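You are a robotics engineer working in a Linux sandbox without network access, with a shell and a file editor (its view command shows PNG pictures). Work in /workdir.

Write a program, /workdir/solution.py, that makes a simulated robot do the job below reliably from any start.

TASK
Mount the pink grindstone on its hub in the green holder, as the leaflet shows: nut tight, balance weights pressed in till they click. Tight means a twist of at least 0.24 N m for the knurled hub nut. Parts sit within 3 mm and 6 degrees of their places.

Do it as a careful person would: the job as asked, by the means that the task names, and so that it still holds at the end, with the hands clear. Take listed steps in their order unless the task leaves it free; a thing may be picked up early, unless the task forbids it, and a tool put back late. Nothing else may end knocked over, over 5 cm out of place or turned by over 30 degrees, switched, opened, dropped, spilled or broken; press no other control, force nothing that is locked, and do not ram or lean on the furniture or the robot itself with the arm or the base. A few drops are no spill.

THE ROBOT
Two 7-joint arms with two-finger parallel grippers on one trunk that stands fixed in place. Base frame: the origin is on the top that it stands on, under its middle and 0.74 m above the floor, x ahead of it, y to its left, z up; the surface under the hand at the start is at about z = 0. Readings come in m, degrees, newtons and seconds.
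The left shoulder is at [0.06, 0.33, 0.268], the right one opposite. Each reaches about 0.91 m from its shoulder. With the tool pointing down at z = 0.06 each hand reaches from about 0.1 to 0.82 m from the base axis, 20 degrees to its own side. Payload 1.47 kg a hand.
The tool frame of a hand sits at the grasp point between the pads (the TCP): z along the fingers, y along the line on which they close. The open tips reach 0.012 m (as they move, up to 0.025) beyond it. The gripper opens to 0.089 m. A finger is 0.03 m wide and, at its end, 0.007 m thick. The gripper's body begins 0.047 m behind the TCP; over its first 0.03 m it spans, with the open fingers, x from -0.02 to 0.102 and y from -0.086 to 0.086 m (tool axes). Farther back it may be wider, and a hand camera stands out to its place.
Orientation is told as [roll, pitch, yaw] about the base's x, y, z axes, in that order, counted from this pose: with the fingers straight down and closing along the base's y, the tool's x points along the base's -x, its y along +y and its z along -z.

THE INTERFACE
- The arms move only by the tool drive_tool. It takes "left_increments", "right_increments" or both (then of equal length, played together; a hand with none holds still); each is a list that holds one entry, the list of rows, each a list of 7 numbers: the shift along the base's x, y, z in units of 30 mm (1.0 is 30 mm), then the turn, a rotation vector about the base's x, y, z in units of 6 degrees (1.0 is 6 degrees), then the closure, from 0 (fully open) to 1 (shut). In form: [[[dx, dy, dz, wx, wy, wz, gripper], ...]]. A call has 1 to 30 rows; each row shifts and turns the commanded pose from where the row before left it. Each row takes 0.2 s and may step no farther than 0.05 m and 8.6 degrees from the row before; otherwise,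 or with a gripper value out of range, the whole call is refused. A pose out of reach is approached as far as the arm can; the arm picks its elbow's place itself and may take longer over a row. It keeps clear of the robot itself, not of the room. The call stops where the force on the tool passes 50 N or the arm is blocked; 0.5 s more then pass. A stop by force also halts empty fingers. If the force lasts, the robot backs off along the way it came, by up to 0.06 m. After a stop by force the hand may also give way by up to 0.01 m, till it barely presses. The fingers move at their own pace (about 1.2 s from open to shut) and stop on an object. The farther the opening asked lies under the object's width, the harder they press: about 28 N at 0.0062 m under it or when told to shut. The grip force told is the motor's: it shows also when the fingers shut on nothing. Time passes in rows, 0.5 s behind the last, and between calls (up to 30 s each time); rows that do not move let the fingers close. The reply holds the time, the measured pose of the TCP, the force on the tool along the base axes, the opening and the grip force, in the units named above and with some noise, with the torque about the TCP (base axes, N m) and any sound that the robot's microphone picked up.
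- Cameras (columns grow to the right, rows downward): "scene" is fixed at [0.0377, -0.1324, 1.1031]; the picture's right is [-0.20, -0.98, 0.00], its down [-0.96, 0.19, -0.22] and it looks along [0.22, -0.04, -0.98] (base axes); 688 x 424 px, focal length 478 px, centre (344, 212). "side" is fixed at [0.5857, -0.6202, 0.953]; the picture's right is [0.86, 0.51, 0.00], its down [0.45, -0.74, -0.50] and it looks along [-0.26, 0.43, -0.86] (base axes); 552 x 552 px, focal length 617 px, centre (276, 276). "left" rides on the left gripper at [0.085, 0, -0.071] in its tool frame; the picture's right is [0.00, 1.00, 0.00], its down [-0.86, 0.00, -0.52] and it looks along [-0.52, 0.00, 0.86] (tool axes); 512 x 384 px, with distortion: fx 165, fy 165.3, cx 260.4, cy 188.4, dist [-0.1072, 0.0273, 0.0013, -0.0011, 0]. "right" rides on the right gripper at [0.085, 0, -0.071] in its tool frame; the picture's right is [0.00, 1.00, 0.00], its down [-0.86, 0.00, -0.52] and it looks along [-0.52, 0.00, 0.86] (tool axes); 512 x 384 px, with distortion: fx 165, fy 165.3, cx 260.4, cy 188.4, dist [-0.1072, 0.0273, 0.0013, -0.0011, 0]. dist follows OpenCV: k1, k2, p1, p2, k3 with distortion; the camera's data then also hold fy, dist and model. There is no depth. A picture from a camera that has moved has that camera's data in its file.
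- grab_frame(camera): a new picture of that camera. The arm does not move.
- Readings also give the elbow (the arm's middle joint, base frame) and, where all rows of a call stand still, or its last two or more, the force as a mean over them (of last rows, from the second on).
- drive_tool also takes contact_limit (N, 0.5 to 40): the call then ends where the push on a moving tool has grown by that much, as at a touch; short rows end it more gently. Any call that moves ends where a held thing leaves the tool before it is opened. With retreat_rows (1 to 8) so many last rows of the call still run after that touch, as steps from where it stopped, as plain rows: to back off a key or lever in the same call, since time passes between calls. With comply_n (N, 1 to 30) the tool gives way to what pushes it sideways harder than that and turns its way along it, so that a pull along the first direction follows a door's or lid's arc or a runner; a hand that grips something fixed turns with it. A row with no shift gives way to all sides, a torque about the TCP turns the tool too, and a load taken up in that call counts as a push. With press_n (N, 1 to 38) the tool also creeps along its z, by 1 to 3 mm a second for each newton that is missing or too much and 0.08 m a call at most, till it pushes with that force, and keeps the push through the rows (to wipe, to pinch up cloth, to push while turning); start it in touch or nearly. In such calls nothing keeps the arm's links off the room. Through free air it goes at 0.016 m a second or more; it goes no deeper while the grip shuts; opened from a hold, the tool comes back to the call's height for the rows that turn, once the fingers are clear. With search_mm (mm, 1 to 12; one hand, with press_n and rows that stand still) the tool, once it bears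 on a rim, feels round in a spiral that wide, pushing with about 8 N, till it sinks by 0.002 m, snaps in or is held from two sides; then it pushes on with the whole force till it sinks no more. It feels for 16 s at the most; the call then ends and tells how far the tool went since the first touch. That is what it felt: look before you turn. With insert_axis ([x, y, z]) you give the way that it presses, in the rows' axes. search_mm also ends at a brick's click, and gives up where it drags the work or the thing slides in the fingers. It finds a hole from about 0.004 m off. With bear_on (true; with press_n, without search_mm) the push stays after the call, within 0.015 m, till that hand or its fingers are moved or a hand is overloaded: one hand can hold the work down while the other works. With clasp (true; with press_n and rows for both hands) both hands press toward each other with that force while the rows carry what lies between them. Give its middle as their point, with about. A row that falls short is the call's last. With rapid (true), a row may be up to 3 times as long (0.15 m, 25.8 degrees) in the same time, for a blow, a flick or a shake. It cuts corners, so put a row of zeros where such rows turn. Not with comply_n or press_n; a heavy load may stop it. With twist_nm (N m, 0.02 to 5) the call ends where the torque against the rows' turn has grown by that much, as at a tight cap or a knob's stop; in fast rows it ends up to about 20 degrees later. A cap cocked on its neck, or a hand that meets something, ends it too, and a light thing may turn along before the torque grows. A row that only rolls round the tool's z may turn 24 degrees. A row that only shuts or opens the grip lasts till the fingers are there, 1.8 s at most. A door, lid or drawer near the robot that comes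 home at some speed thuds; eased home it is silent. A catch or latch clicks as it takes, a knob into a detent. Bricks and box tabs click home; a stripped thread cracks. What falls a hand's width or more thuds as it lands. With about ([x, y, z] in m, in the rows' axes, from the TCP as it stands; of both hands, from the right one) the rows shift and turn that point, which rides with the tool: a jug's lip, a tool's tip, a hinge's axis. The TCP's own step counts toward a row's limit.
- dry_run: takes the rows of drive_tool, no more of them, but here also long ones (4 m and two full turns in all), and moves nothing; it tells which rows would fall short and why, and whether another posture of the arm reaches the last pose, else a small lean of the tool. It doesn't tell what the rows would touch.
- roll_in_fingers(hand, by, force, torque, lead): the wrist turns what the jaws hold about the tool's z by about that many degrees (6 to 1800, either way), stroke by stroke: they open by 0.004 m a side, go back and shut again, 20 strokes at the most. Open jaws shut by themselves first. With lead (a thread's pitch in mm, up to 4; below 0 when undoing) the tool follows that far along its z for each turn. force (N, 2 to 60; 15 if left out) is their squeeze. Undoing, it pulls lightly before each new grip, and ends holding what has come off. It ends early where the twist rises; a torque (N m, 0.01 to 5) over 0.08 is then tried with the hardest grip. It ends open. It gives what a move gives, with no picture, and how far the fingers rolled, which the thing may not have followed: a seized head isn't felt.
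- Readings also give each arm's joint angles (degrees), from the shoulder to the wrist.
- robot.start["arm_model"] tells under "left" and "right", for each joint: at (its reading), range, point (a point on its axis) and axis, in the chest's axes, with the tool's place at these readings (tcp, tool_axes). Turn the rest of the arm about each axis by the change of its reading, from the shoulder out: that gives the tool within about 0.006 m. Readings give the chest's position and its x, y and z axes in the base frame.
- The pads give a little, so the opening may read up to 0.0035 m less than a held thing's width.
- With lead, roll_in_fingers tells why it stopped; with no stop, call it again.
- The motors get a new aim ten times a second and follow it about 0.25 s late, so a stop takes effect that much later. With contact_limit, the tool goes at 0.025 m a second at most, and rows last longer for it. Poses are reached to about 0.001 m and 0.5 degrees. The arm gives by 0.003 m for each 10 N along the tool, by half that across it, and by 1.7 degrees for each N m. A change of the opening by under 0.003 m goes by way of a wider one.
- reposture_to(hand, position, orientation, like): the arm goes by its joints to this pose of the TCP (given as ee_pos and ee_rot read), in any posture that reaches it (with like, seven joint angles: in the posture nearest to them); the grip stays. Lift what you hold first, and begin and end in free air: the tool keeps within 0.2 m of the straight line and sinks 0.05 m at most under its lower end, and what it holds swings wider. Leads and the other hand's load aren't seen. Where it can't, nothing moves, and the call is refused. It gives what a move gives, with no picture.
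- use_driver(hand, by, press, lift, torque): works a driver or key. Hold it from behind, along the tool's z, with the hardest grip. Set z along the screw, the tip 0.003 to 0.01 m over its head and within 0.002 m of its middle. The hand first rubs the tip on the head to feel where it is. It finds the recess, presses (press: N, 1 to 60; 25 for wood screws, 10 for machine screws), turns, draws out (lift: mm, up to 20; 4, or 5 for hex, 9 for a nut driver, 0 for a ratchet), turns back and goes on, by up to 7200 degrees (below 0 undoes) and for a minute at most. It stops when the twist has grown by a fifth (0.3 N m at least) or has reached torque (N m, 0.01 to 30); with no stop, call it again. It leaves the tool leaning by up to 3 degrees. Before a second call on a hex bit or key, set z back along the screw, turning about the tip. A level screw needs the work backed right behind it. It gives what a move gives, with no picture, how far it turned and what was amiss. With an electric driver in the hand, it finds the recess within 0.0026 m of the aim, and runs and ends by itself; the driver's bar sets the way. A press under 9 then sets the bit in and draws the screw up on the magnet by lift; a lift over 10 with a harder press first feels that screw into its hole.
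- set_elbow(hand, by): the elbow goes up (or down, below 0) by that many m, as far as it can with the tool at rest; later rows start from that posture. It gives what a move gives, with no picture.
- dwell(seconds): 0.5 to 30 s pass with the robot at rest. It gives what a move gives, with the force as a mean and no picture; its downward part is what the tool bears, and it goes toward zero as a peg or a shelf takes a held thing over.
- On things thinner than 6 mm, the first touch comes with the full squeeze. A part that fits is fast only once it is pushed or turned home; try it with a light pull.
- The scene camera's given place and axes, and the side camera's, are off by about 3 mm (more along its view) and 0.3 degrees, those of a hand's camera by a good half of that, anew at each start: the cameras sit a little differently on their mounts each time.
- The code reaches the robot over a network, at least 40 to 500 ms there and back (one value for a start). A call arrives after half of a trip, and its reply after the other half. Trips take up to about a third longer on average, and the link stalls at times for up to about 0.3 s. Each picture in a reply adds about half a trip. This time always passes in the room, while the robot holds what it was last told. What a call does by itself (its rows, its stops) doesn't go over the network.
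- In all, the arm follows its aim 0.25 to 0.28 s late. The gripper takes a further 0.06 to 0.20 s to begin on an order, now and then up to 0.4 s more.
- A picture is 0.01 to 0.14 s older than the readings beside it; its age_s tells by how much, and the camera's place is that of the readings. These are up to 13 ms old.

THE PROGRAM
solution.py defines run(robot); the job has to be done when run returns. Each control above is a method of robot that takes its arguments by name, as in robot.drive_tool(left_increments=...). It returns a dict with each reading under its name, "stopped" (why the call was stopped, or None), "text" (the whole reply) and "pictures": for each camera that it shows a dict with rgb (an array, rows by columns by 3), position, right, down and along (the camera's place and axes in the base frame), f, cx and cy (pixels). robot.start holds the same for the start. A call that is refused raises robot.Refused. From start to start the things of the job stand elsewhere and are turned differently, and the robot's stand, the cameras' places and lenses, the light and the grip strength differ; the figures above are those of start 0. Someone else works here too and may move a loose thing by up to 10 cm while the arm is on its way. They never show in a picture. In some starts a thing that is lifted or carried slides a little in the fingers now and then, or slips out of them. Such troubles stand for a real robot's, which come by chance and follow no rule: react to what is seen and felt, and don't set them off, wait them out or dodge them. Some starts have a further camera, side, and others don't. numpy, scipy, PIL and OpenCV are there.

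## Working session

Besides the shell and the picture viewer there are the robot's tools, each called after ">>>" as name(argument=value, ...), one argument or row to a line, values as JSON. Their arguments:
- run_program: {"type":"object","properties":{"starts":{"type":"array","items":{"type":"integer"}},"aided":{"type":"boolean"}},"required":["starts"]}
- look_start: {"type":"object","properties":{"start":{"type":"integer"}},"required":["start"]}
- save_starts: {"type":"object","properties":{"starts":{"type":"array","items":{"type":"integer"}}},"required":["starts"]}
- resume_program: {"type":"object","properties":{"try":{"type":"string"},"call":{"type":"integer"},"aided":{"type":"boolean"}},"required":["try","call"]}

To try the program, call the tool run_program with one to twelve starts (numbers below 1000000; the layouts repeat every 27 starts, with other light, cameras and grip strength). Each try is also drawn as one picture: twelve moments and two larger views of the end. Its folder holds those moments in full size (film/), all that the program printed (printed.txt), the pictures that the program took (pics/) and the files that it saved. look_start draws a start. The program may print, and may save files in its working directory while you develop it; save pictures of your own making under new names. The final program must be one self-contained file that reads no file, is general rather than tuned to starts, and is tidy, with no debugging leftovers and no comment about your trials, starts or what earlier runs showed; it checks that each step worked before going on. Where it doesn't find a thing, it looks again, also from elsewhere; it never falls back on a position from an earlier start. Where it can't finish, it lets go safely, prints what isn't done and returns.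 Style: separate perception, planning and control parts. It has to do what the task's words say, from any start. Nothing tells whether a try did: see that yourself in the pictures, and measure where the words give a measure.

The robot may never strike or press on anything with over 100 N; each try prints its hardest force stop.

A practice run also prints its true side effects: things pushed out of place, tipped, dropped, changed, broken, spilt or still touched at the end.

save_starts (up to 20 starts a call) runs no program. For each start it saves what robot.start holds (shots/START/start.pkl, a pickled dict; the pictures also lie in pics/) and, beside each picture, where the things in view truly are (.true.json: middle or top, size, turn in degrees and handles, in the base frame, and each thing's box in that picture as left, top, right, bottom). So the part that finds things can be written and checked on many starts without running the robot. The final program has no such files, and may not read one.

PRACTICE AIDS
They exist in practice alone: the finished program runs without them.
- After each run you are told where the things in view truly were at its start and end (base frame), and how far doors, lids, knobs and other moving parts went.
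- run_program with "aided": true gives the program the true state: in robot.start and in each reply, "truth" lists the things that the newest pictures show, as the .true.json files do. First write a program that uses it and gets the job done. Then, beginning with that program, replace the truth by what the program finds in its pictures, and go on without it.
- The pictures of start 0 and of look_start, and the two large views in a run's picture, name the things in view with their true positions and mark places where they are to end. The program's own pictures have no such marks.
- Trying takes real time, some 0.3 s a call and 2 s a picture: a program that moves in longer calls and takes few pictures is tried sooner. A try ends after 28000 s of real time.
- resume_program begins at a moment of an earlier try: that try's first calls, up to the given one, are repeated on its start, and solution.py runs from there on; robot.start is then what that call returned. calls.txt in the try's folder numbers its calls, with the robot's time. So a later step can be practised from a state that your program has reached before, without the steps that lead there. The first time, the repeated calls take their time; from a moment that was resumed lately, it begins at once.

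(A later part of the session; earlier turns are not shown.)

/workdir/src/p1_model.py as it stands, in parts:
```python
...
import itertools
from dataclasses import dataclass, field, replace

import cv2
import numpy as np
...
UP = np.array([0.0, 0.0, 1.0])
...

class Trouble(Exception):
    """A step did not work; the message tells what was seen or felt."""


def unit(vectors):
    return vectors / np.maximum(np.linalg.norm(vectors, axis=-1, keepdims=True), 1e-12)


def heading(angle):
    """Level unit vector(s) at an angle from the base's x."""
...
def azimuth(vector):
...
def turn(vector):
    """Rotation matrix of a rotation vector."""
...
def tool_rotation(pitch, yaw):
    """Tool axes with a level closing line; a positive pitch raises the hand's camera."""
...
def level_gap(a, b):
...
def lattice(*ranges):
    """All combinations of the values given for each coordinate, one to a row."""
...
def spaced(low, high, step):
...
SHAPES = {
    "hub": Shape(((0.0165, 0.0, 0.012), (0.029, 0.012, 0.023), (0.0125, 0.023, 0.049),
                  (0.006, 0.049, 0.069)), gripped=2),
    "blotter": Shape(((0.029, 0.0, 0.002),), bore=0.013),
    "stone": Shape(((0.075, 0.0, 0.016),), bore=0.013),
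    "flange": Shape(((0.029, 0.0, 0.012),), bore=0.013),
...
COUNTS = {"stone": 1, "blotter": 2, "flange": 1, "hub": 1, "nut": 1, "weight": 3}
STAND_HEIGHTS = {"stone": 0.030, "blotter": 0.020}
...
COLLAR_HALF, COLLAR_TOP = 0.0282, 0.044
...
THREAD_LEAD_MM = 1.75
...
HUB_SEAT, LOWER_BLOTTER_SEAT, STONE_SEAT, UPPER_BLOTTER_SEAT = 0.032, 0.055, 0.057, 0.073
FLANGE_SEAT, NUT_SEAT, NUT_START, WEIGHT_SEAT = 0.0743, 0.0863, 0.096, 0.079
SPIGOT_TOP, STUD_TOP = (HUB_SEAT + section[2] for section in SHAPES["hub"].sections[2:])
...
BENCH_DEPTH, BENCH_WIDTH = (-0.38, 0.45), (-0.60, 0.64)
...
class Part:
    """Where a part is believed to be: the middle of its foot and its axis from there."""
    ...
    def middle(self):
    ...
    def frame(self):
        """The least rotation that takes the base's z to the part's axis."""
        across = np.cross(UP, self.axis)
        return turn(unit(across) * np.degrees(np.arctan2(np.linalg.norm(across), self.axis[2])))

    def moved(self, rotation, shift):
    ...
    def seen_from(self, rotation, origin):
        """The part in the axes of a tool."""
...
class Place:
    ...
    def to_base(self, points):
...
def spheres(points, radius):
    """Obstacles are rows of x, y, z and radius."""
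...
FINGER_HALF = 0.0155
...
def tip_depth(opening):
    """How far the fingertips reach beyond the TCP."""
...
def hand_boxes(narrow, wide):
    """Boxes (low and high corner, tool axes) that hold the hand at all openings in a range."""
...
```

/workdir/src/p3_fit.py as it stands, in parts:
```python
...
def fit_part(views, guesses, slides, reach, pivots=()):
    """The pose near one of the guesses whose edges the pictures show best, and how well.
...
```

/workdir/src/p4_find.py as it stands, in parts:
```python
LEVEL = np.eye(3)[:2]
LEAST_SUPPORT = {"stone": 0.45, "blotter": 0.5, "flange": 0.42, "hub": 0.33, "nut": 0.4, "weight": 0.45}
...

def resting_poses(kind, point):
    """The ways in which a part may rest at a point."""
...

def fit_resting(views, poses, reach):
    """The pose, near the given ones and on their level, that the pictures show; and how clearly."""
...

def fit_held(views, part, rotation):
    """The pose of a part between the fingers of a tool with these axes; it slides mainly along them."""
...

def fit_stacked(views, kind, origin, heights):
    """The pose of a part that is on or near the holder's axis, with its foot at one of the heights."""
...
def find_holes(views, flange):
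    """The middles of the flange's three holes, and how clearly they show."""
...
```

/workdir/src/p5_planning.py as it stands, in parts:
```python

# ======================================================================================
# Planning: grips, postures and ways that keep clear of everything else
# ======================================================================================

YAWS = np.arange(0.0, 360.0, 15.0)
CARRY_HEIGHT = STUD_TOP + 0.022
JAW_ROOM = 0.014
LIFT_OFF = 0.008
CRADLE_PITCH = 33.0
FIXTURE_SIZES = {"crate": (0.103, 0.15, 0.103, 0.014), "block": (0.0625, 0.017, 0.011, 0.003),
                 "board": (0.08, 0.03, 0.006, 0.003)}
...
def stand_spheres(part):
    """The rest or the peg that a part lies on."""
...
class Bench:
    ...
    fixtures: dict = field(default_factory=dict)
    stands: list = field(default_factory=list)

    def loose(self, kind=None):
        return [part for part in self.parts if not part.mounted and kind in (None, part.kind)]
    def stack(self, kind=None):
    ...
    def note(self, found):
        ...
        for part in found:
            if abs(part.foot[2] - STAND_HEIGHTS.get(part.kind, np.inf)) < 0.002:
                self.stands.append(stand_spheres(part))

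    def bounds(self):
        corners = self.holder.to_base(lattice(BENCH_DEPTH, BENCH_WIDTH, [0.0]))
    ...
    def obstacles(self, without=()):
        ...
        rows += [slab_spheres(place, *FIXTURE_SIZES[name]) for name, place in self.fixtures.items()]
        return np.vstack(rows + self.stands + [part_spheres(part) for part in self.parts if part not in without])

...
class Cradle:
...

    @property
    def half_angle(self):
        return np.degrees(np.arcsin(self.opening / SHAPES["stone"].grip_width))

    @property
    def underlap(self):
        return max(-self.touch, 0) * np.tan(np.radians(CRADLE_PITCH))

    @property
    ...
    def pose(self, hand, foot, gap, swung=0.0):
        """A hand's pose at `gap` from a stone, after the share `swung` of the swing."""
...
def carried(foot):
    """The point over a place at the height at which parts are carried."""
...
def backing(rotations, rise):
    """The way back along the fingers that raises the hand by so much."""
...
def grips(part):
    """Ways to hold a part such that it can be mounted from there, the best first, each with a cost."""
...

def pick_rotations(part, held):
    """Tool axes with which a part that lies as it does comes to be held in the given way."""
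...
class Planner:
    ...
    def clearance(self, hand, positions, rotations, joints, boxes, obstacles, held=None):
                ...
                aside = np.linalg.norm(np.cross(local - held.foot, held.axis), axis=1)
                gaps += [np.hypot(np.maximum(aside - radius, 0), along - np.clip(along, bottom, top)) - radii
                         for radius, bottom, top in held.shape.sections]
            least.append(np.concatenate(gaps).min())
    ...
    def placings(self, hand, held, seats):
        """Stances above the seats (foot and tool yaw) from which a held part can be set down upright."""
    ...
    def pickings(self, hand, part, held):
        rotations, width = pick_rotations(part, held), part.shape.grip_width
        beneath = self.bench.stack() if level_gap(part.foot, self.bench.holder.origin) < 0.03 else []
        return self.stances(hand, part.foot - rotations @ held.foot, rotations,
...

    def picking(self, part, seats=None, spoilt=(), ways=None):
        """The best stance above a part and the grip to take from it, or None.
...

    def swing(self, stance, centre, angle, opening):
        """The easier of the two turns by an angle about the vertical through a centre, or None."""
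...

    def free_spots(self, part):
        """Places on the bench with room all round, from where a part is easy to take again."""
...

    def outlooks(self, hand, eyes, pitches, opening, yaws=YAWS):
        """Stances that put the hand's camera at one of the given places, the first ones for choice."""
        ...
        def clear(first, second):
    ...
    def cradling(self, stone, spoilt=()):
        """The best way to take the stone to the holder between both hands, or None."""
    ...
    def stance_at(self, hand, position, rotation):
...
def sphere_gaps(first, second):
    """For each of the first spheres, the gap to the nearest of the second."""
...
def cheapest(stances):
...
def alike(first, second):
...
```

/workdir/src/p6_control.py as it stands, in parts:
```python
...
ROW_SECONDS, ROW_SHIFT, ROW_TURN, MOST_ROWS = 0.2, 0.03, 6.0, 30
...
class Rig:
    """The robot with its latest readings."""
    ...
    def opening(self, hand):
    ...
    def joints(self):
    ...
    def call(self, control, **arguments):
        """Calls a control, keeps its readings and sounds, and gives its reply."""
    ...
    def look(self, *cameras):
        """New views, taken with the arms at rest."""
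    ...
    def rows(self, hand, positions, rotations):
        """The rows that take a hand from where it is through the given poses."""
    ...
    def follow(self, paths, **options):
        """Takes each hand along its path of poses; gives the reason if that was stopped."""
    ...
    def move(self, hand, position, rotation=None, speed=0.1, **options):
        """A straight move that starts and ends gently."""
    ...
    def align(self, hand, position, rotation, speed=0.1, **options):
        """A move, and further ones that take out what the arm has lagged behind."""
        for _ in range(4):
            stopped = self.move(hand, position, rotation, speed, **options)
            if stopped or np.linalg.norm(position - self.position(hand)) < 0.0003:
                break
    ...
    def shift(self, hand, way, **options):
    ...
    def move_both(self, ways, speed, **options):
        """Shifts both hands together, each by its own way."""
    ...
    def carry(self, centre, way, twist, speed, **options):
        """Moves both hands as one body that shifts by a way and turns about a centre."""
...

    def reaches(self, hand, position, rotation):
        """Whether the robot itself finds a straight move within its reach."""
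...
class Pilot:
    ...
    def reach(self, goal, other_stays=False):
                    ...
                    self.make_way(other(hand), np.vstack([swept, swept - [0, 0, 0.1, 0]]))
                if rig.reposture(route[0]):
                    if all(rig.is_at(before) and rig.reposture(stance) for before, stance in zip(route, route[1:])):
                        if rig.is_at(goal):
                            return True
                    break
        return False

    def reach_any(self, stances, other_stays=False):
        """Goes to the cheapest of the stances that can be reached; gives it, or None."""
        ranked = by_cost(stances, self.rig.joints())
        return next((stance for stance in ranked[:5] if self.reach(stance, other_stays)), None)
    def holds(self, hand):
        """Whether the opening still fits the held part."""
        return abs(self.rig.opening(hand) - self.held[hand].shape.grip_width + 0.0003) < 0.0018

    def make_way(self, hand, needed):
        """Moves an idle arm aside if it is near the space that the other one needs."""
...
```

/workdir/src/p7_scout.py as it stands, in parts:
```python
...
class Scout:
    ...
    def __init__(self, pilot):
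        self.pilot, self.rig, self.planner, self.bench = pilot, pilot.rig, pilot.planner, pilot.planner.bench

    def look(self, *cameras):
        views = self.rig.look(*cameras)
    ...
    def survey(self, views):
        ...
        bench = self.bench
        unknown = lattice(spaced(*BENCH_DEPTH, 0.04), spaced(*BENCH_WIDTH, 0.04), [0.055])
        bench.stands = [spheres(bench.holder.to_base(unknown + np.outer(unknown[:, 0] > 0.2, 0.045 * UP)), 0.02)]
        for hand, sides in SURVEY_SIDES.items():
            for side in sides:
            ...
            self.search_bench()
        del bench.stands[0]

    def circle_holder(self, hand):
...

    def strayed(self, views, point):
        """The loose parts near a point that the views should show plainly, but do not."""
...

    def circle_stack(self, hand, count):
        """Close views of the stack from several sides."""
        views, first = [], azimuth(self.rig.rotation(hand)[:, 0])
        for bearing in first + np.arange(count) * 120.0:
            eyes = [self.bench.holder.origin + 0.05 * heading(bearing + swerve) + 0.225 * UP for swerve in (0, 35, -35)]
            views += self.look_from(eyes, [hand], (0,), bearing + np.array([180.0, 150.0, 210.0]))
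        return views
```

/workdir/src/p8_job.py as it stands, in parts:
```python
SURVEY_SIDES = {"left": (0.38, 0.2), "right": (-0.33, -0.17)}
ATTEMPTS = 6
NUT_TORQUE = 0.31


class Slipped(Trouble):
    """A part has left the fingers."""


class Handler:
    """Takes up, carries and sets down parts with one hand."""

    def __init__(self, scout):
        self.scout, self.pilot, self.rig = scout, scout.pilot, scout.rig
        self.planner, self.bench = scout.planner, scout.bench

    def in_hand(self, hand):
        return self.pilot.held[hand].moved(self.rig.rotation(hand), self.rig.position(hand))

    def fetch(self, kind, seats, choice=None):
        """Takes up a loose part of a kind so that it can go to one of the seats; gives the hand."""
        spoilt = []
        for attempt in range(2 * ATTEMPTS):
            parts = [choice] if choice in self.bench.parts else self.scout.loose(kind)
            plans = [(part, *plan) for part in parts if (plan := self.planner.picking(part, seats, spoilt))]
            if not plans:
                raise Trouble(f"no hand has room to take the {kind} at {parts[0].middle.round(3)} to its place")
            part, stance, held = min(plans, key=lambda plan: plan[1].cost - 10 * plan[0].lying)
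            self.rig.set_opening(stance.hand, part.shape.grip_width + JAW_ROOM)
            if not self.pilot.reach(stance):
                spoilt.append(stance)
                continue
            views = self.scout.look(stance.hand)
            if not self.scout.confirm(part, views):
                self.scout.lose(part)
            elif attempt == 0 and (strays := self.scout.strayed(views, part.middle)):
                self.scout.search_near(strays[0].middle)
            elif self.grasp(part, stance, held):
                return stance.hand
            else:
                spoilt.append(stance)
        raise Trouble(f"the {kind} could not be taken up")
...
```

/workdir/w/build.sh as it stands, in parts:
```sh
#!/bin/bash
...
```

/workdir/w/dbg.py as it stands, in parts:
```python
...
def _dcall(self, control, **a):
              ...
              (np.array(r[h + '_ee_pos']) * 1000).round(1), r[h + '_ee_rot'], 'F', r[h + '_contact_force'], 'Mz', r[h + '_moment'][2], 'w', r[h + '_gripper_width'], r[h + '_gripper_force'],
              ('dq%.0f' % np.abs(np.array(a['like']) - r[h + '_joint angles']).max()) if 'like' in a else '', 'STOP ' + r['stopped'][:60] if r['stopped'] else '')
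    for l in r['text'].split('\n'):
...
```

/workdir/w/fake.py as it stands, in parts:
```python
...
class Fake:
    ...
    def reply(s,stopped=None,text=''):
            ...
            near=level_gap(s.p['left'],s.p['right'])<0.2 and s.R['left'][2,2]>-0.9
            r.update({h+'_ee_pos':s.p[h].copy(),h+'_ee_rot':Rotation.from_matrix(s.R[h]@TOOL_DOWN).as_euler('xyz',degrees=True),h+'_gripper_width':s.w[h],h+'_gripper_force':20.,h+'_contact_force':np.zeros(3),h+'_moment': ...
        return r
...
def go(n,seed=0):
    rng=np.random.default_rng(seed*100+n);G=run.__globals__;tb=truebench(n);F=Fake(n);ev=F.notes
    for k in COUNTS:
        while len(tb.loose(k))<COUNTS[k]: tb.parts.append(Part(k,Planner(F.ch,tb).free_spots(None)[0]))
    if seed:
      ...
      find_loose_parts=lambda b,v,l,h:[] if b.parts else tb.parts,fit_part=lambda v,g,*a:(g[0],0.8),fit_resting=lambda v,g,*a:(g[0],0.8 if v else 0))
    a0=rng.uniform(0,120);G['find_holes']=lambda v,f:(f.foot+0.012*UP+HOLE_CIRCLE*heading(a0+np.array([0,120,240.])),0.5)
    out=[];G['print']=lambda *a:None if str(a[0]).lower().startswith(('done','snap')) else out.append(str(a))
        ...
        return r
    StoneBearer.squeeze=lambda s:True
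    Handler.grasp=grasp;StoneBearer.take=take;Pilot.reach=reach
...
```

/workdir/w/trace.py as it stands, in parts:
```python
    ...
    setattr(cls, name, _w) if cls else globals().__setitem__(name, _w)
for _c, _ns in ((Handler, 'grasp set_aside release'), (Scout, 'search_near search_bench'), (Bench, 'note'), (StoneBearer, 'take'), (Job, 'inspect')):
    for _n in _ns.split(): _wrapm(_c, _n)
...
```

View /workdir/w/a.png

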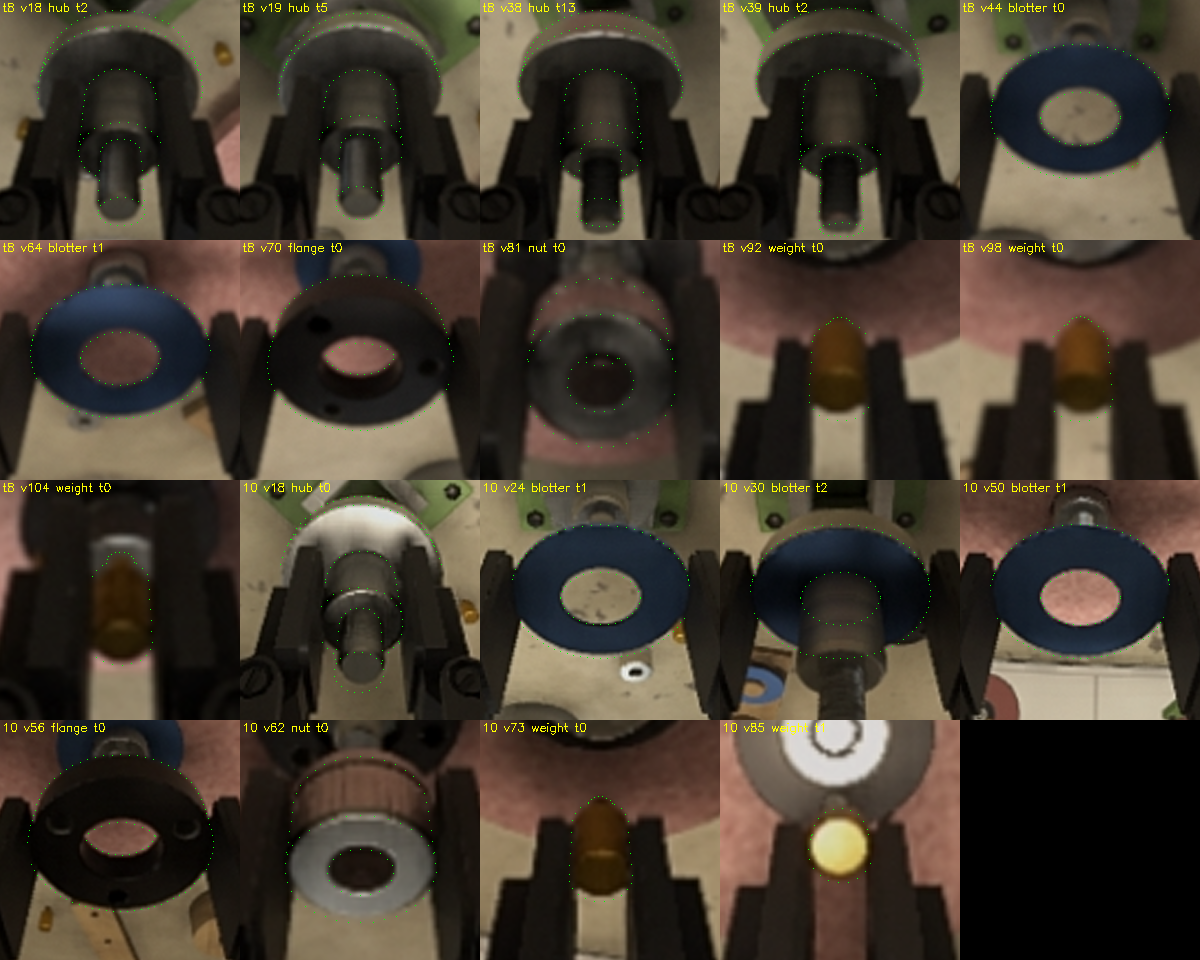

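```bash
cd /workdir/w && python3 - <<'E'
from ed import *
between('src/p4_find.py','def fit_held','def fit_stacked','''def fit_held(views, part, closing):
    """A part between fingers that close along the given line, after it may have slid down in them."""
    slides = [UP, 0.15 * closing]
    _, unmoved = fit_part(views, [part], 0.2 * np.array(slides), 0.004)
    slid, support = fit_part(views, [part.moved(np.eye(3), -0.006 * UP)], slides, 0.007)
    return (slid, support) if support > unmoved + 0.05 else (part, unmoved)


''')
sub('src/p5_planning.py',
'''            if abs(part.foot[2] - STAND_HEIGHTS.get(part.kind, np.inf)) < 0.002:
                self.stands.append(stand_spheres(part))
''','''            if abs(part.foot[2] - STAND_HEIGHTS.get(part.kind, np.inf)) < 0.002:
                stand = stand_spheres(part)
                self.stands = [old for old in self.stands if level_gap(old[0], stand[0]) > 0.005] + [stand]
''',
'''    stands: list = field(default_factory=list)
''','''    stands: list = field(default_factory=list)
    surveyed: bool = False
''',
'''        return np.vstack(rows + self.stands + [''','''        if not self.surveyed:
            blanket = lattice(spaced(*BENCH_DEPTH, 0.04), spaced(*BENCH_WIDTH, 0.04), [0.055])
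            rows.append(spheres(self.holder.to_base(blanket + np.outer(blanket[:, 0] > 0.2, 0.045 * UP)), 0.02))
        return np.vstack(rows + self.stands + [''',
'''def pick_rotations(part, held):''','''def level_grips(part):
    """Ways to hold a lying part from above, only to lay it down elsewhere."""
    _, bottom, top = part.shape.sections[part.shape.gripped]
    beneath = part.foot + part.axis * (bottom + top) / 2 - (part.shape.grip_width / 2 - 0.0015) * UP
    for pitch, flip in itertools.product((0, 15, -15, 30, -30, 45, -45), (0, 180)):
        rotation, across = tool_rotation(pitch, azimuth(part.axis) + flip), -0.009 * np.clip(pitch / 30, -1, 1)
        ends = beneath + (FINGER_HALF - abs(across)) * np.sin(np.radians(abs(pitch))) * UP
        position = ends - rotation @ [across, 0.0, tip_depth(part.shape.grip_width)]
        yield part.seen_from(rotation, position), (pitch / 25) ** 2


def pick_rotations(part, held):''',
'''                gaps += [np.hypot(np.maximum(aside - radius, 0), along - np.clip(along, bottom, top)) - radii
''','''                gaps += [np.hypot(np.maximum(aside - radius, 0), along - np.clip(along, bottom, top)) - radii + 0.0015
''',
'''level_gap(part.foot, self.bench.holder.origin) < 0.03 else []''','''level_gap(part.foot, self.bench.holder.origin) < 0.012 else []''')
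between('src/p5_planning.py','    def picking(self','    def swing','''    def picking(self, part, ways, onward=None, spoilt=()):
        """The best stance above a part and which of the ways to grip it from there, or None.

        `onward` gives for a hand and a grip the stances that the part may go to; `spoilt` are stances that failed.
        """
        best = None
        for (held, grip_cost), hand in itertools.product(ways, HANDS):
            if best is not None and best[0].cost <= grip_cost + 0.1:
                break
            stances = [replace(stance, cost=stance.cost + 4 * sum(alike(stance, bad) for bad in spoilt))
                       for stance in self.pickings(hand, part, held)]
            later = [stance.cost for stance in onward(hand, held)] if stances and onward else [0.0]
            if stances and later:
                stance = cheapest(stances)
                stance.cost += grip_cost + min(later)
                if best is None or stance.cost < best[0].cost:
                    best = stance, held
        return best

    def later_effort(self, part):
        """The cost of taking up a part for mounting once the stone is on the hub."""
        stone = Part("stone", self.bench.holder.origin + STONE_SEAT * UP, mounted=True)
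        parts = [known for known in self.bench.parts if known.kind != "stone"] + [stone]
        plan = Planner(self.chains, replace(self.bench, parts=parts)).picking(part, grips(part))
        return plan[0].cost if plan else np.inf

    def handy_places(self, part):
        """A part as it would rest at spots with room all round, from where it is easy to take again."""
        spots = self.bench.holder.to_base(lattice(spaced(-0.16, 0.1, 0.02), spaced(-0.3, 0.4, 0.02), [0.0]))
        obstacles = self.obstacles([part])
        room = sphere_gaps(spheres(spots, 0.0), obstacles[obstacles[:, 2] < 0.25] * [1, 1, 0, 1])
        way = level_gap(spots, self.bench.holder.origin)
        merit = np.minimum(room, 0.09) - 0.05 * (way + level_gap(spots, part.middle)) - (way < 0.17)
        places = []
        for _ in range(4):
            spot = spots[merit.argmax()]
            merit[level_gap(spots, spot) < 0.05] -= 1
            places += lying_poses(part.kind, spot, 90.0) if part.lying else [Part(part.kind, spot)]
        return sorted(places, key=self.later_effort)[:len(places) // 4 + 1]

''')
between('src/p5_planning.py','    def free_spots','    def outlooks','')
between('src/p4_find.py','def resting_poses','def fit_resting','''def lying_poses(kind, point, step):
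    """A part on its side at a point, in directions that lie a step apart."""
    shape = SHAPES[kind]
    return [Part(kind, point + shape.radius * UP - 0.55 * shape.height * axis, axis)
            for axis in heading(np.arange(0.0, 360.0, step))]


def resting_poses(kind, point):
    """The ways in which a part may rest at a point."""
    return [Part(kind, point)] + (lying_poses(kind, point, 15.0) if kind == "weight" else [])


''')
sub('src/p1_model.py','''class Trouble(Exception):
    """A step did not work; the message tells what was seen or felt."""
''','''class Trouble(Exception):
    """The job cannot go on; the message tells what was seen or felt."""


class Setback(Trouble):
    """A step did not work, but may be tried again."""
''')
sub('src/p6_control.py',
'''        for _ in range(4):
            stopped = self.move(hand, position, rotation, speed, **options)
            if stopped or np.linalg.norm(position - self.position(hand)) < 0.0003:''','''        for _ in range(3):
            stopped = self.move(hand, position, rotation, speed, **options)
            if stopped or np.linalg.norm((position - self.position(hand)) * [1, 1, 0.6]) < 0.0008:''',
'''                if rig.reposture(route[0]):
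                    if all(rig.is_at(before) and rig.reposture(stance) for before, stance in zip(route, route[1:])):
                        if rig.is_at(goal):
                            return True
                    break
''','''                if rig.reposture(route[0]):
                    for before, stance in zip(route, route[1:]):
                        self.check_hold(hand)
                        if not (rig.is_at(before) and rig.reposture(stance)):
                            break
                    self.check_hold(hand)
                    if rig.is_at(goal):
                        return True
                    break
''',
'''    def make_way(self''','''    def check_hold(self, hand):
        if self.held[hand] and not self.holds(hand):
            raise Setback(f"the {self.held[hand].kind} slipped out of the {hand} hand")

    def make_way(self''',
'''        return abs(self.rig.opening(hand) - self.held[hand].shape.grip_width + 0.0003) < 0.0018''',
'''        return -0.0024 < self.rig.opening(hand) - self.held[hand].shape.grip_width < 0.003''')
sub('src/p7_scout.py',
'''        unknown = lattice(spaced(*BENCH_DEPTH, 0.04), spaced(*BENCH_WIDTH, 0.04), [0.055])
        bench.stands = [spheres(bench.holder.to_base(unknown + np.outer(unknown[:, 0] > 0.2, 0.045 * UP)), 0.02)]
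''','',
'        del bench.stands[0]\n','        bench.surveyed = True\n',
'''# ======================================================================================

def find_bench''','''# ======================================================================================

SURVEY_SIDES = {"left": (0.38, 0.2), "right": (-0.33, -0.17)}


def find_bench''',
'''    def circle_stack(self, hand, count):
        """Close views of the stack from several sides."""
''','''    def circle_stack(self, count):
        """Close views of the stack from several sides, with the nearer hand."""
        hand = min(HANDS, key=lambda hand: np.linalg.norm(self.rig.position(hand) - self.bench.holder.origin))
''',
'''            views += self.look_from(eyes, [hand], (0,), bearing + np.array([180.0, 150.0, 210.0]))
''','''            views += self.look_from(eyes, [hand], (0,), bearing + np.array([180.0, 150.0, 210.0]))
        if len(views) < 2:
            views += self.look(hand)
''')
open('/workdir/src/p8_job.py','w').write('''

ATTEMPTS = 6
NUT_TORQUES = (0.32, 0.28)


class Handler:
    """Takes up, carries and sets down parts with one hand."""

    def __init__(self, scout):
        self.scout, self.pilot, self.rig = scout, scout.pilot, scout.rig
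        self.planner, self.bench = scout.planner, scout.bench

    def in_hand(self, hand):
        return self.pilot.held[hand].moved(self.rig.rotation(hand), self.rig.position(hand))

    def in_tool_axes(self, hand, part):
        return part.seen_from(self.rig.rotation(hand), self.rig.position(hand))

    def fetch(self, kind, seats):
        """Takes up a loose part of a kind so that it can go to one of the seats for its grip; gives the hand."""
        parts = self.scout.loose(kind)
        hand = self.take_up(parts, grips, lambda hand, held: self.planner.placings(hand, held, seats(held)))
        if hand is None:
            self.set_aside(parts[0])
            raise Setback(f"the {kind} first had to be moved to where there is more room")
        return hand

    def set_aside(self, part):
        """Moves a loose part to a free spot on the bench."""
        places = self.planner.handy_places(part)

        def onward(hand, held):
            return [stance for place in places for stance in self.planner.pickings(hand, place, held)]

        hand = self.take_up([part], level_grips if part.lying else grips, onward)
        if hand is None:
            raise Trouble(f"no hand can take up the {part.kind} at {part.middle.round(3)}")
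        if not self.pilot.reach_any(onward(hand, self.pilot.held[hand])):
            raise Setback(f"the {hand} arm finds no way to a free spot")
        self.check_grip(hand)
        self.rig.shift(hand, -backing(self.rig.rotation(hand), self.rise(hand, places[0].foot) - 0.006),
                       contact_limit=5)
        self.lower(hand, places[0].foot, 3)
        self.bench.parts.append(replace(places[0], foot=self.release(hand).foot * [1, 1, 0] + places[0].foot * UP,
                                        axis=self.last_axis))

    def take_up(self, parts, ways, onward):
        """Takes up the handiest of the parts; gives the hand, or None."""
        spoilt = []
        for _ in range(ATTEMPTS):
            plans = [(part, *plan) for part in parts
                     if (plan := self.planner.picking(part, ways(part), onward, spoilt))]
            if not plans:
                break
            part, stance, held = min(plans, key=lambda plan: plan[1].cost - 10 * plan[0].lying)
            self.rig.set_opening(stance.hand, part.shape.grip_width + JAW_ROOM)
            if self.pilot.reach(stance) and self.grasp(part, stance, held):
                return stance.hand
            spoilt.append(stance)
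        return None

    def grasp(self, part, stance, held):
        """Goes down to a part, grips it and comes back up; tells whether it is in the hand."""
        rig, hand, rotation = self.rig, stance.hand, stance.rotation
        self.scout.expect(part, self.scout.look(hand))
        if not rig.reaches(hand, part.foot - rotation @ held.foot, rotation):
            return False
        aloft = backing(rotation, part.shape.height * part.axis[2] * 0.5 + 0.018)
        rig.move(hand, part.foot - rotation @ held.foot + aloft, rotation)
        views = self.scout.look(hand)
        if self.scout.confirm(part, views):
            position = part.foot - rotation @ held.foot
            rig.align(hand, position, rotation, speed=0.025, contact_limit=5)
            if np.linalg.norm(rig.position(hand) - position) < 0.003 and self.grip(hand, part, held):
                rig.shift(hand, LIFT_OFF * UP, speed=0.02)
                rig.move(hand, stance.position, rotation)
                self.pilot.check_hold(hand)
                return True
        rig.move(hand, stance.position, rotation)
        self.scout.expect(part, views)
        return False

    def grip(self, hand, part, held):
        """Closes the fingers on a part, lightly on card; tells whether they have it."""
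        self.rig.set_opening(hand, part.shape.grip_width - 0.003 if part.kind == "blotter" else 0.0)
        self.pilot.held[hand] = replace(held, foot=self.in_tool_axes(hand, part).foot * [1, 0, 1])
        if not self.pilot.holds(hand):
            self.pilot.held[hand] = None
            self.rig.set_opening(hand, part.shape.grip_width + JAW_ROOM)
            return False
        self.bench.parts.remove(part)
        return True

    def check_grip(self, hand):
        """Measures how the part sits between the fingers."""
        views = self.scout.look(hand)
        self.pilot.check_hold(hand)
        part, _ = fit_held(views, self.in_hand(hand), self.rig.rotation(hand)[:, 1])
        self.pilot.held[hand] = self.in_tool_axes(hand, part)

    def bring(self, hand, seats, entry):
        """Takes the held part, upright, to just over the height at which it enters a seat; gives that seat."""
        options = seats(self.pilot.held[hand])
        stance = self.pilot.reach_any(self.planner.placings(hand, self.pilot.held[hand], options))
        if not stance:
            raise Setback(f"the {hand} arm finds no way to the place of the {self.pilot.held[hand].kind}")
        seat = min((foot for foot, _ in options), key=lambda foot: level_gap(foot, self.in_hand(hand).foot))
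        for clearance in (0.014, 0.004):
            self.check_grip(hand)
            position = seat * [1, 1, 0] + (entry + clearance) * UP - stance.rotation @ self.pilot.held[hand].foot
            self.rig.align(hand, position, stance.rotation, speed=0.025, contact_limit=6)
        return seat

    def rise(self, hand, seat):
        """How far the held part is over its seat."""
        return self.in_hand(hand).foot[2] - seat[2]

    def lower(self, hand, seat, force):
        """Lowers the held part till it bears on something."""
        self.pilot.check_hold(hand)
        self.rig.feel([hand], -(self.rise(hand, seat) + 0.004) * UP, force)

    def feel_in(self, hand, seat, force, search_mm=3):
        """Lowers the held part; if it bears on a rim, feels round for the way in. Tells whether it is in."""
        self.lower(hand, seat, force)
        if self.rise(hand, seat) > 0.003:
            self.check_grip(hand)
        if self.rise(hand, seat) > 0.003:
            self.rig.stand(hand, 3, press_n=force, search_mm=search_mm, insert_axis=[0, 0, -1])
        return self.rise(hand, seat) < 0.003

    def release(self, hand):
        """Lets go and rises clear; gives the part as it was last held."""
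        part, rig = self.in_hand(hand), self.rig
        rig.set_opening(hand, part.shape.grip_width + (0.008 if part.kind == "weight" else JAW_ROOM))
        self.pilot.held[hand] = None
        self.withdraw(hand)
        return part

    def withdraw(self, hand):
        rig = self.rig
        rig.shift(hand, backing(rig.rotation(hand), 0.015), speed=0.03)
        rig.shift(hand, max(CARRY_HEIGHT + 0.03 - rig.position(hand)[2], 0.005) * UP)

    def put_down(self, hand):
        """Sets whatever is still in the hand down on what is beneath it; gives the part as it was last held."""
        if self.pilot.holds(hand):
            self.rig.feel([hand], -(self.in_hand(hand).foot[2] + 0.004) * UP, 3, speed=0.02)
        return self.release(hand)


class StoneBearer:
    """Takes the stone from its rest to the hub between both hands."""

    def __init__(self, scout):
        self.scout, self.pilot, self.rig = scout, scout.pilot, scout.rig
        self.planner, self.bench = scout.planner, scout.bench
        self.cradle, self.stone = None, None

    def inward(self, hand):
        return unit(self.rig.rotation(hand)[:, 2] * [1, 1, 0])

    def go_to(self, foot, gap, speed, **options):
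        ways = {hand: self.cradle.pose(hand, foot, gap)[0] - self.rig.position(hand) for hand in HANDS}
        return self.rig.move_both(ways, speed, **options)

    def squeeze(self, steps):
        """Brings the hands' push on the stone's rim to what its hold needs; tells whether that was reached."""
        wanted = 7.0 if self.cradle.touch < 0 else 18.0
        for _ in range(steps):
            lacks = {hand: wanted + self.rig.force(hand) @ self.inward(hand) for hand in HANDS}
            if np.mean(list(lacks.values())) < 1.5:
                return True
            self.rig.move_both({hand: min(lacks[hand] / 2200, 0.003) * self.inward(hand) for hand in HANDS}, 0.01)
        return False

    def take(self, stone, cradle):
        """Lifts the stone; tells whether it came up."""
        rig, self.cradle = self.rig, cradle
        for hand in HANDS:
            rig.set_opening(hand, cradle.opening)
            stance = self.planner.stance_at(hand, *cradle.pose(hand, carried(stone.foot), cradle.free_gap))
            if not self.pilot.reach(stance, other_stays=hand == HANDS[1]):
                return False
        self.scout.expect(stone, self.scout.look(*HANDS))
        if not all(rig.reaches(hand, *cradle.pose(hand, stone.foot, 0.0)) for hand in HANDS):
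            return False
        self.go_to(stone.foot + 0.045 * UP, cradle.free_gap, 0.08)
        views = self.scout.look(*HANDS)
        if self.scout.confirm(stone, views) and not self.go_to(stone.foot, cradle.free_gap, 0.02, contact_limit=6):
            if not self.go_to(stone.foot, 0.001, 0.02, contact_limit=6) and self.squeeze(10):
                self.bench.parts.remove(stone)
                self.stone = stone
                self.bear(stone.foot + 0.012 * UP, 0.015)
                self.check_hold()
                self.bear(carried(stone.foot), 0.05)
                return True
            self.part_hands()
        self.raise_hands()
        self.scout.expect(stone, views)
        return False

    def bear(self, foot, speed, swing=0.0):
        """Carries the stone to a place, and levels it if it leans much."""
        lean = np.degrees(np.cross(self.stone.axis, UP))
        twist = swing * UP + unit(lean) * max(np.linalg.norm(lean) - 2.0, 0)
        start = self.rig.position("left")
        if self.rig.carry(self.stone.foot, foot - self.stone.foot, twist, speed):
            self.stone = self.stone.moved(np.eye(3), self.rig.position("left") - start)
            raise Setback("the arms were stopped while they carried the stone")
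        self.stone = Part("stone", foot)

    def check_hold(self):
        """Renews the squeeze and measures how the stone lies between the hands."""
        firm = self.squeeze(4)
        guesses = [self.stone.moved(np.eye(3), -sunk * UP) for sunk in (0.0, 0.003, 0.006)]
        stone, support = fit_part(self.scout.look(*HANDS), guesses, np.eye(3), 0.005, LEVEL)
        if not firm or support < 0.8 * LEAST_SUPPORT["stone"]:
            raise Setback("the stone is not firmly between the hands")
        self.stone = stone

    def put_on(self):
        """Sets the lifted stone on the hub."""
        origin = self.bench.holder.origin
        self.check_hold()
        self.bear(carried(origin), 0.06, self.cradle.swing)
        for height in (STUD_TOP + 0.006, SPIGOT_TOP + 0.004):
            self.check_hold()
            self.bear(origin + height * UP, 0.02)
        self.put_down(STONE_SEAT)

    def put_down(self, height):
        """Lowers the stone till it bears, to a height at most, and lets go; gives it as it was last held."""
        stone, self.stone = self.stone, None
        if all(self.rig.force(hand) @ self.inward(hand) < -2.5 for hand in HANDS):
            self.rig.feel(HANDS, min(height - 0.003 - stone.foot[2], -0.001) * UP, 8)
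        self.part_hands()
        self.raise_hands()
        return stone

    def part_hands(self):
        """A move ends where the fingers lose touch, so it is repeated."""
        rig = self.rig
        goals = {hand: rig.position(hand) - (self.cradle.free_gap + 0.004) * self.inward(hand) for hand in HANDS}
        for _ in range(4):
            ways = {hand: goals[hand] - rig.position(hand) for hand in HANDS}
            if max(level_gap(way, 0) for way in ways.values()) > 0.002:
                rig.move_both(ways, 0.01)

    def raise_hands(self):
        self.rig.move_both({hand: max(CARRY_HEIGHT + 0.01 - self.rig.position(hand)[2], 0.005) * UP
                            for hand in HANDS}, 0.06)


class Job:
    """The steps of the leaflet, each with a check of whether it worked."""

    def __init__(self, scout):
        self.scout, self.pilot, self.rig = scout, scout.pilot, scout.rig
        self.planner, self.bench = scout.planner, scout.bench
        self.handler, self.bearer = Handler(scout), StoneBearer(scout)
        self.failed_cradles, self.empty_holes, self.nut_is_tight = [], [], False

    def steps(self):
        """For each of STEP_NAMES, what is done and what tells whether it worked."""
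        def ring(kind, seat):
            return partial(self.mount_ring, kind, seat), partial(self.inspect, kind, seat)

        return [(self.mount_hub, partial(self.inspect, "hub", HUB_SEAT)),
                ring("blotter", LOWER_BLOTTER_SEAT),
                (self.mount_stone, partial(self.inspect, "stone", STONE_SEAT)),
                ring("blotter", UPPER_BLOTTER_SEAT),
                ring("flange", FLANGE_SEAT),
                (self.start_nut, partial(self.inspect, "nut", NUT_START)),
                (self.tighten_nut, self.inspect_nut),
                *[(self.mount_weight, self.inspect_weight)] * COUNTS["weight"]]

    def persist(self, act, check):
        """Repeats a step till its check is passed. A part that fell over the holder may be in its place."""
        for _ in range(ATTEMPTS):
            try:
                act()
            except Setback as setback:
                print(f"Setback: {setback}.")
                part = self.empty_hands()
                if part is None:
                    continue
                if level_gap(part.foot, self.bench.holder.origin) > 0.03:
                    self.scout.lose(part)
                    continue
            if check():
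                return
        raise Trouble(f"{ATTEMPTS} attempts have failed")

    def empty_hands(self):
        """Sets down what is held; gives the part as it was last held, or None."""
        for hand in HANDS:
            if self.pilot.held[hand]:
                return self.handler.put_down(hand)
        return self.bearer.put_down(STAND_HEIGHTS["stone"]) if self.bearer.stone else None

    def stand_clear(self):
        self.empty_hands()
        for hand in HANDS:
            self.pilot.make_way(hand, spheres(self.bench.holder.origin + STUD_TOP * UP, 0.12))

    def on_axis(self, height):
        return lambda _: [(self.bench.holder.origin + height * UP, yaw) for yaw in YAWS]

    def in_holes(self, held):
        """The fingers stay on the weight's outer side."""
        flip = 180 * (held.middle[0] < 0)
        return [(hole, azimuth(hole - self.bench.holder.origin) + flip) for hole in self.empty_holes]

    def inspect(self, kind, seat):
        """Whether a part that was just let go sits at its height on the holder's axis."""
        origin = self.bench.holder.origin
        part, support = fit_stacked(self.scout.circle_stack(2), kind, origin, spaced(seat, seat + 0.027, 0.003))
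        if support < 0.8 * LEAST_SUPPORT[kind]:
            self.scout.lose(part)
            return False
        if level_gap(part.foot, origin) < 0.003 and part.foot[2] < seat + 0.0025 and part.lean < 6:
            part = Part(kind, origin + seat * UP, mounted=True)
        self.bench.parts.append(part)
        return part.mounted

    def mount_hub(self):
        """The square foot is turned on the socket's rim till it drops in."""
        rig, handler, seats = self.rig, self.handler, self.on_axis(HUB_SEAT)
        hand = handler.fetch("hub", seats)
        seat = handler.bring(hand, seats, COLLAR_TOP)
        handler.lower(hand, seat, 5)
        angle = self.planner.swing(rig.stance(hand), seat, 100.0, rig.opening(hand))
        if handler.rise(hand, seat) > 0.004 and angle:
            turns = turn(np.outer(np.linspace(0, angle, MOST_ROWS + 1)[1:], UP))
            rig.follow({hand: (seat + turns @ (rig.position(hand) - seat), turns @ rig.rotation(hand))},
                       press_n=6, insert_axis=[0, 0, -1], twist_nm=0.15)
            rig.stand(hand, 10, press_n=6, insert_axis=[0, 0, -1])
        handler.release(hand)

    def mount_ring(self, kind, height):
        handler, seats = self.handler, self.on_axis(height)
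        hand = handler.fetch(kind, seats)
        seat = handler.bring(hand, seats, SPIGOT_TOP)
        if kind == "blotter":
            handler.lower(hand, seat, 3)
        else:
            handler.feel_in(hand, seat, 6)
        handler.release(hand)

    def clear_round_holder(self):
        """Moves away the loose parts that the mounted stone would make hard to get at."""
        for part in self.bench.loose():
            if part.kind != "stone" and level_gap(part.middle, self.bench.holder.origin) < 0.16:
                if self.planner.later_effort(part) > 3.5:
                    self.handler.set_aside(part)

    def mount_stone(self):
        self.clear_round_holder()
        stone = self.scout.loose("stone")[0]
        cradle = self.planner.cradling(stone, self.failed_cradles)
        if cradle is None:
            others = [part for part in self.bench.loose() if part is not stone]
            self.handler.set_aside(min(others, key=lambda part: level_gap(part.middle, stone.middle)))
            raise Setback("room had to be made beside the stone")
        if not self.bearer.take(stone, cradle):
            self.failed_cradles.append(cradle)
            raise Setback("the hands got no hold of the stone")
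        self.bearer.put_on()

    def start_nut(self):
        handler, seats = self.handler, self.on_axis(NUT_START)
        hand = handler.fetch("nut", seats)
        handler.feel_in(hand, handler.bring(hand, seats, STUD_TOP), 5)
        handler.release(hand)

    def tighten_nut(self):
        """Rolls the nut down; the lesser torque is for fingers that slip before the greater one."""
        rig, nut = self.rig, self.bench.stack("nut")[0]
        held, _ = next(grips(nut))
        stance = self.pilot.reach_any([
            replace(stance, cost=stance.cost + abs(stance.joints[6]) / 200)
            for hand in HANDS for stance in self.planner.placings(hand, held, self.on_axis(NUT_SEAT)(held))])
        if not stance:
            raise Trouble("no hand gets over the nut")
        hand = stance.hand
        rig.set_opening(hand, nut.shape.grip_width + JAW_ROOM)
        rig.align(hand, nut.foot - stance.rotation @ held.foot, stance.rotation, speed=0.025, contact_limit=5)
        self.nut_is_tight = any(rig.screw(hand, torque) for torque in NUT_TORQUES)
        nut.foot[2] = max((rig.position(hand) + rig.rotation(hand) @ held.foot)[2], NUT_SEAT)
        self.handler.withdraw(hand)

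    def inspect_nut(self):
        """Whether the tight nut bears on the flange; the flange's holes are found in the same views."""
        views, nut = self.scout.circle_stack(3), self.bench.stack("nut")[0]
        seen, _ = fit_stacked(views, "nut", self.bench.holder.origin, spaced(NUT_SEAT, STUD_TOP, 0.003))
        nut.foot[2] = max(seen.foot[2], NUT_SEAT)
        holes, clearness = find_holes(views, self.bench.stack("flange")[0])
        self.empty_holes = list(holes * [1, 1, 0] + WEIGHT_SEAT * UP)
        return self.nut_is_tight and nut.foot[2] < NUT_SEAT + 0.0025 and clearness > 0.1

    def mount_weight(self):
        handler = self.handler
        hand = handler.fetch("weight", self.in_holes)
        self.rig.sounds.clear()
        for search_mm in (3, 4, 5):
            seat = handler.bring(hand, self.in_holes, NUT_SEAT)
            if handler.feel_in(hand, seat, 10, search_mm) or self.rig.heard_click():
                break
            self.rig.shift(hand, (CARRY_HEIGHT - handler.in_hand(hand).foot[2]) * UP, speed=0.03)
        else:
            handler.lower(hand, seat, 5)
        handler.release(hand)

    def inspect_weight(self):
        """Whether a further weight stands in a hole and has clicked; it is pressed home if it has not yet."""
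        views = self.scout.circle_stack(2)
        weights = [Part("weight", hole, mounted=True) for hole in self.empty_holes]
        supports = [fit_resting(views, [weight], 0.002)[1] for weight in weights]
        weight = weights[int(np.argmax(supports))]
        if not self.rig.heard_click() and not (max(supports) > LEAST_SUPPORT["weight"] and self.press_home(weight)):
            self.scout.lose(weight)
            return False
        self.bench.parts.append(weight)
        del self.empty_holes[weights.index(weight)]
        return True

    def press_home(self, weight):
        """Presses on a weight's top with the shut fingertips; tells whether it clicked or is as deep as that."""
        rig, outward = self.rig, azimuth(weight.foot - self.bench.holder.origin)
        stance = self.pilot.reach_any(self.planner.pressings(weight, outward))
        if not stance:
            raise Trouble("no hand gets over the weight to press it in")
        rig.set_opening(stance.hand, 0.0)
        for force in (14, 22):
            rig.align(stance.hand, stance.position - (PRESS_WAY - 0.006) * UP, stance.rotation, contact_limit=5)
            touched = rig.feel([stance.hand], -0.016 * UP, force)
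            if rig.heard_click():
                break
        rig.move(stance.hand, stance.position)
        return touched


STEP_NAMES = ("hub into the holder", "first blotter on", "stone on", "second blotter on", "outer flange on",
              "nut on the stud", "nut tight", "first weight in", "second weight in", "third weight in")


def run(robot):
    job, done = None, 0
    try:
        rig = Rig(robot)
        bench, views = find_bench(rig)
        job = Job(Scout(Pilot(rig, Planner(rig.chains, bench))))
        job.scout.survey(views)
        for act, check in job.steps():
            job.persist(act, check)
            print(f"Done: {STEP_NAMES[done]}.")
            done += 1
    except (Trouble, robot.Refused) as trouble:
        print(f"Stopped: {trouble}. Not done: {', '.join(STEP_NAMES[done:])}.")
    finally:
        if job:
            job.stand_clear()
''')
sub('src/p8_job.py','''        self.bench.parts.append(replace(places[0], foot=self.release(hand).foot * [1, 1, 0] + places[0].foot * UP,
                                        axis=self.last_axis))
''','''        part = self.release(hand)
        part.foot[2] = places[0].foot[2]
        self.bench.parts.append(part)
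        self.scout.expect(part, self.scout.look(hand))
''')
sub('src/p1_model.py','from dataclasses import dataclass, field, replace\n','from dataclasses import dataclass, field, replace\nfrom functools import partial\n',
'''    @property
    def lying(self):
        return self.axis[2] < 0.7
''','''    @property
    def lean(self):
        return np.degrees(np.arctan2(level_gap(self.axis, 0), self.axis[2]))

    @property
    def lying(self):
        return self.lean > 45
''',
'''        across = np.cross(UP, self.axis)
        return turn(unit(across) * np.degrees(np.arctan2(np.linalg.norm(across), self.axis[2])))''','''        return turn(unit(np.cross(UP, self.axis)) * self.lean)''')
sub('src/p5_planning.py','LIFT_OFF = 0.008\n','LIFT_OFF = 0.008\nPRESS_WAY = 0.035\n',
'''    def later_effort(self''','''    def pressings(self, weight, outward):
        """Stances over a mounted weight from which the shut fingertips meet its top and miss the nut."""
        top = weight.foot + (weight.shape.height + tip_depth(0.0)) * UP + 0.011 * heading(outward)
        rotations = tool_rotation(0.0, outward + np.array([0.0, 180.0]))
        return [stance for hand in HANDS for stance in self.stances(
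            hand, np.array([top, top]), rotations, PRESS_WAY * UP, hand_boxes(0.0, 0.03),
            self.obstacles(self.bench.stack()))]

    def later_effort(self''')
sub('src/p6_control.py','''    def reaches(self''','''    def screw(self, hand, torque):
        """Rolls a nut down its thread till something stops it; tells whether that was the torque."""
        for _ in range(5):
            stopped = self.call("roll_in_fingers", hand=hand, by=1800, force=20, torque=torque,
                                lead=THREAD_LEAD_MM)["stopped"]
            if stopped:
                break
        self.asked_opening[hand] = self.opening(hand)
        return "rose to the torque" in (stopped or "")

    def heard_click(self):
        """Whether a catch has snapped in, and not popped out again, since the sounds were cleared."""
        catches = [sound for sound in self.sounds if "snap" in sound or "pop" in sound]
        return bool(catches) and catches[-1].rfind("snap") > catches[-1].rfind("pop")

    def reaches(self''')
sub('src/p7_scout.py','''    def strayed(self''','''    def expect(self, part, views):
        """Makes sure that a part and its neighbours are where they are thought to be, or else looks for them."""
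        if not self.confirm(part, views):
            self.lose(part)
            raise Setback(f"the {part.kind} is no longer where it was seen")
        strays = [stray for stray in self.strayed(views, part.middle) if stray.kind not in self.doubted]
        if strays:
            self.doubted.add(strays[0].kind)
            self.search_near(strays[0].middle)
            raise Setback(f"a {strays[0].kind} nearby did not show where it was seen")

    def strayed(self''',
'''pilot.planner, pilot.planner.bench
''','''pilot.planner, pilot.planner.bench
        self.doubted = set()
''')
sub('w/fake.py',"tb.parts.append(Part(k,Planner(F.ch,tb).free_spots(None)[0]))","tb.parts.append(Planner(F.ch,tb).handy_places(Part(k,tb.holder.origin))[0])",
"StoneBearer.squeeze=lambda s:True","StoneBearer.squeeze=lambda s,n:True;tb.surveyed=True",
"h+'_contact_force':np.zeros(3)","h+'_contact_force':-7*s.R[h][:,2]",
"G['find_holes']=lambda v,f:","G['fit_held']=lambda v,p,c:(p,0.8);G['find_holes']=lambda v,f:",
"    for k in COUNTS:\n","    tb.surveyed=True\n    for k in COUNTS:\n")
sub('w/trace.py',"(Job, 'inspect')","(Job, 'inspect inspect_weight inspect_nut press_home')")
E
time OMP_NUM_THREADS=1 python3 fake.py 0 0 16 19 20 15 1 7 9 13 17
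```

```text
0 0 277 17s hu:l0c0 bl:l0c1 we:r-28c4 st:-5 bl:r0c1 fl:l0c0 nu:r0c0 we:l0c0 we:l15c1 we:r-28c2
16 0 280 18s hu:r15c0 bl:r0c1 weL:l15c1 st:-5 IK:put_on/put_down/raise_hands/move_both bl:r0c1 fl:l0c0 nu:r30c3 weL:l45c1 we:r0c0 we:r-15c1
19 0 281 17s hu:l0c0 xmake_w bl:r0c1 fl:l15c1 st:7 IK:mount_stone/put_on/bear/carry bl:r15c2 fl:l15c0 nu:r0c0 we:r0c0 we:l0c0 we:r-15c1
15 0 276 15s hu:l0c0 bl:r0c1 we:l0c1 st:-5 bl:r0c1 fl:l0c0 nu:l15c1 we:l0c0 we:l0c0 we:l0c0
20 0 263 33s hu:l15c1 xmake_w xmake_w bl:r0c1 xmake_w xmake_w st:-5 xmake_w xmake_w bl:r-15c2 xtak xtak fl:l-30c3 nu:l15c2 we:r0c0 xmake_w xmake_w we:r0c0 xmake_w xmake_w we:r-15c1 xmake_w xmake_w
7 0 258 12s hu:l0c0 bl:r0c1 st:-5 bl:l0c1 fl:r0c0 nu:l15c0 we:l0c0 we:l0c0 we:l0c0
1 0 256 16s hu:l-15c1 bl:r0c1 st:-5 bl:r15c2 fl:r-15c0 nu:l15c0 we:r0c0 we:l0c0 we:l0c1
9 0 256 14s hu:l0c0 bl:r0c1 st:-5 xmake_w bl:r0c1 fl:l0c0 nu:r0c0 we:l0c0 we:l0c0 we:l15c1
13 0 261 15s hu:l-15c0 bl:r0c1 st:-5 IK:mount_stone/put_on/put_down/feel IK:put_on/put_down/part_hands/move_both bl:l0c1 fl:r0c0 nu:l0c0 we:r0c0 we:l15c3 we:l28c4
17 0 257 16s hu:l0c0 xmake_w bl:r0c1 xmake_w st:-5 IK:put_on/put_down/raise_hands/move_both xmake_w bl:r0c1 xmake_w fl:l-15c0 nu:l0c2 we:l0c0 we:r0c0 we:r-15c1
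real	1m33.738s
user	2m48.178s
sys	0m0.303s
```

```bash
cd /workdir/w && python3 - <<'E'
from ed import *
sub('src/p8_job.py','''        hand = handler.fetch("weight", self.in_holes)
        self.rig.sounds.clear()
''','''        self.rig.sounds.clear()
        hand = handler.fetch("weight", self.in_holes)
''','''        self.bench.parts.append(weight)
        del self''','''        if any("pop" in sound for sound in self.rig.sounds):
            for earlier in self.bench.stack("weight"):
                self.press_home(earlier)
        self.bench.parts.append(weight)
        del self''')
open('/workdir/w/sm.py','w').write('''import sys,glob,re
for d in sorted(glob.glob(f'/workdir/runs/{sys.argv[1]}_start*'),key=lambda d:int(d.split('start')[-1])):
    o=[]
    for l in open(d+'/log.txt'):
        l=l.strip()
        if l.startswith('## Done'): o.append('|')
        elif l.startswith('## Setback'): o.append('{'+l[12:70]+'}')
        elif l.startswith('##'): o.append('{'+l[3:90]+'}')
        elif l.startswith('>> grasp'): m=re.search(r'\\[(\\w\\w).*?; (\\w).*pitch (-?\\d+)',l);o.append(m[1]+':'+m[2]+m[3])
        elif l.startswith('>> take'): o.append('st:'+re.search(r'touch=([-.\\d]+)',l)[1])
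        elif l.startswith('<<') and l.endswith('False'): o.append('!'+l.split()[1])
        elif l.startswith(('>> set_aside','>> search','>> press_home')): o.append(l.split()[1])
        elif 'search_mm' in l: o.append('srch')
        elif l.startswith('> heard'): o.append('('+l[9:]+')')
        elif l.startswith('HELD'):
            m=re.search(r'moved \\[(.*?)\\]',l);v=max(abs(float(x)) for x in m[1].split())
            if v>1.5: o.append('slid%.0f'%v)
        elif l.startswith('REFUSED'): o.append('REF')
        elif 'STOP' in l and not re.search('force on the tool|sank|twist at|torque grew|held thing',l): o.append('STOP:'+l.split('STOP')[1][:60])
        elif 'Traceback' in l: o.append('CRASH')
    print(d.split('start')[-1],*o)
''')
sub('w/dbg.py',"r['stopped'][:60]","r['stopped'][:160]")
E
cd /workdir; w/build.sh w/dbg.py w/trace.py
```

```text
2255 solution.py
```

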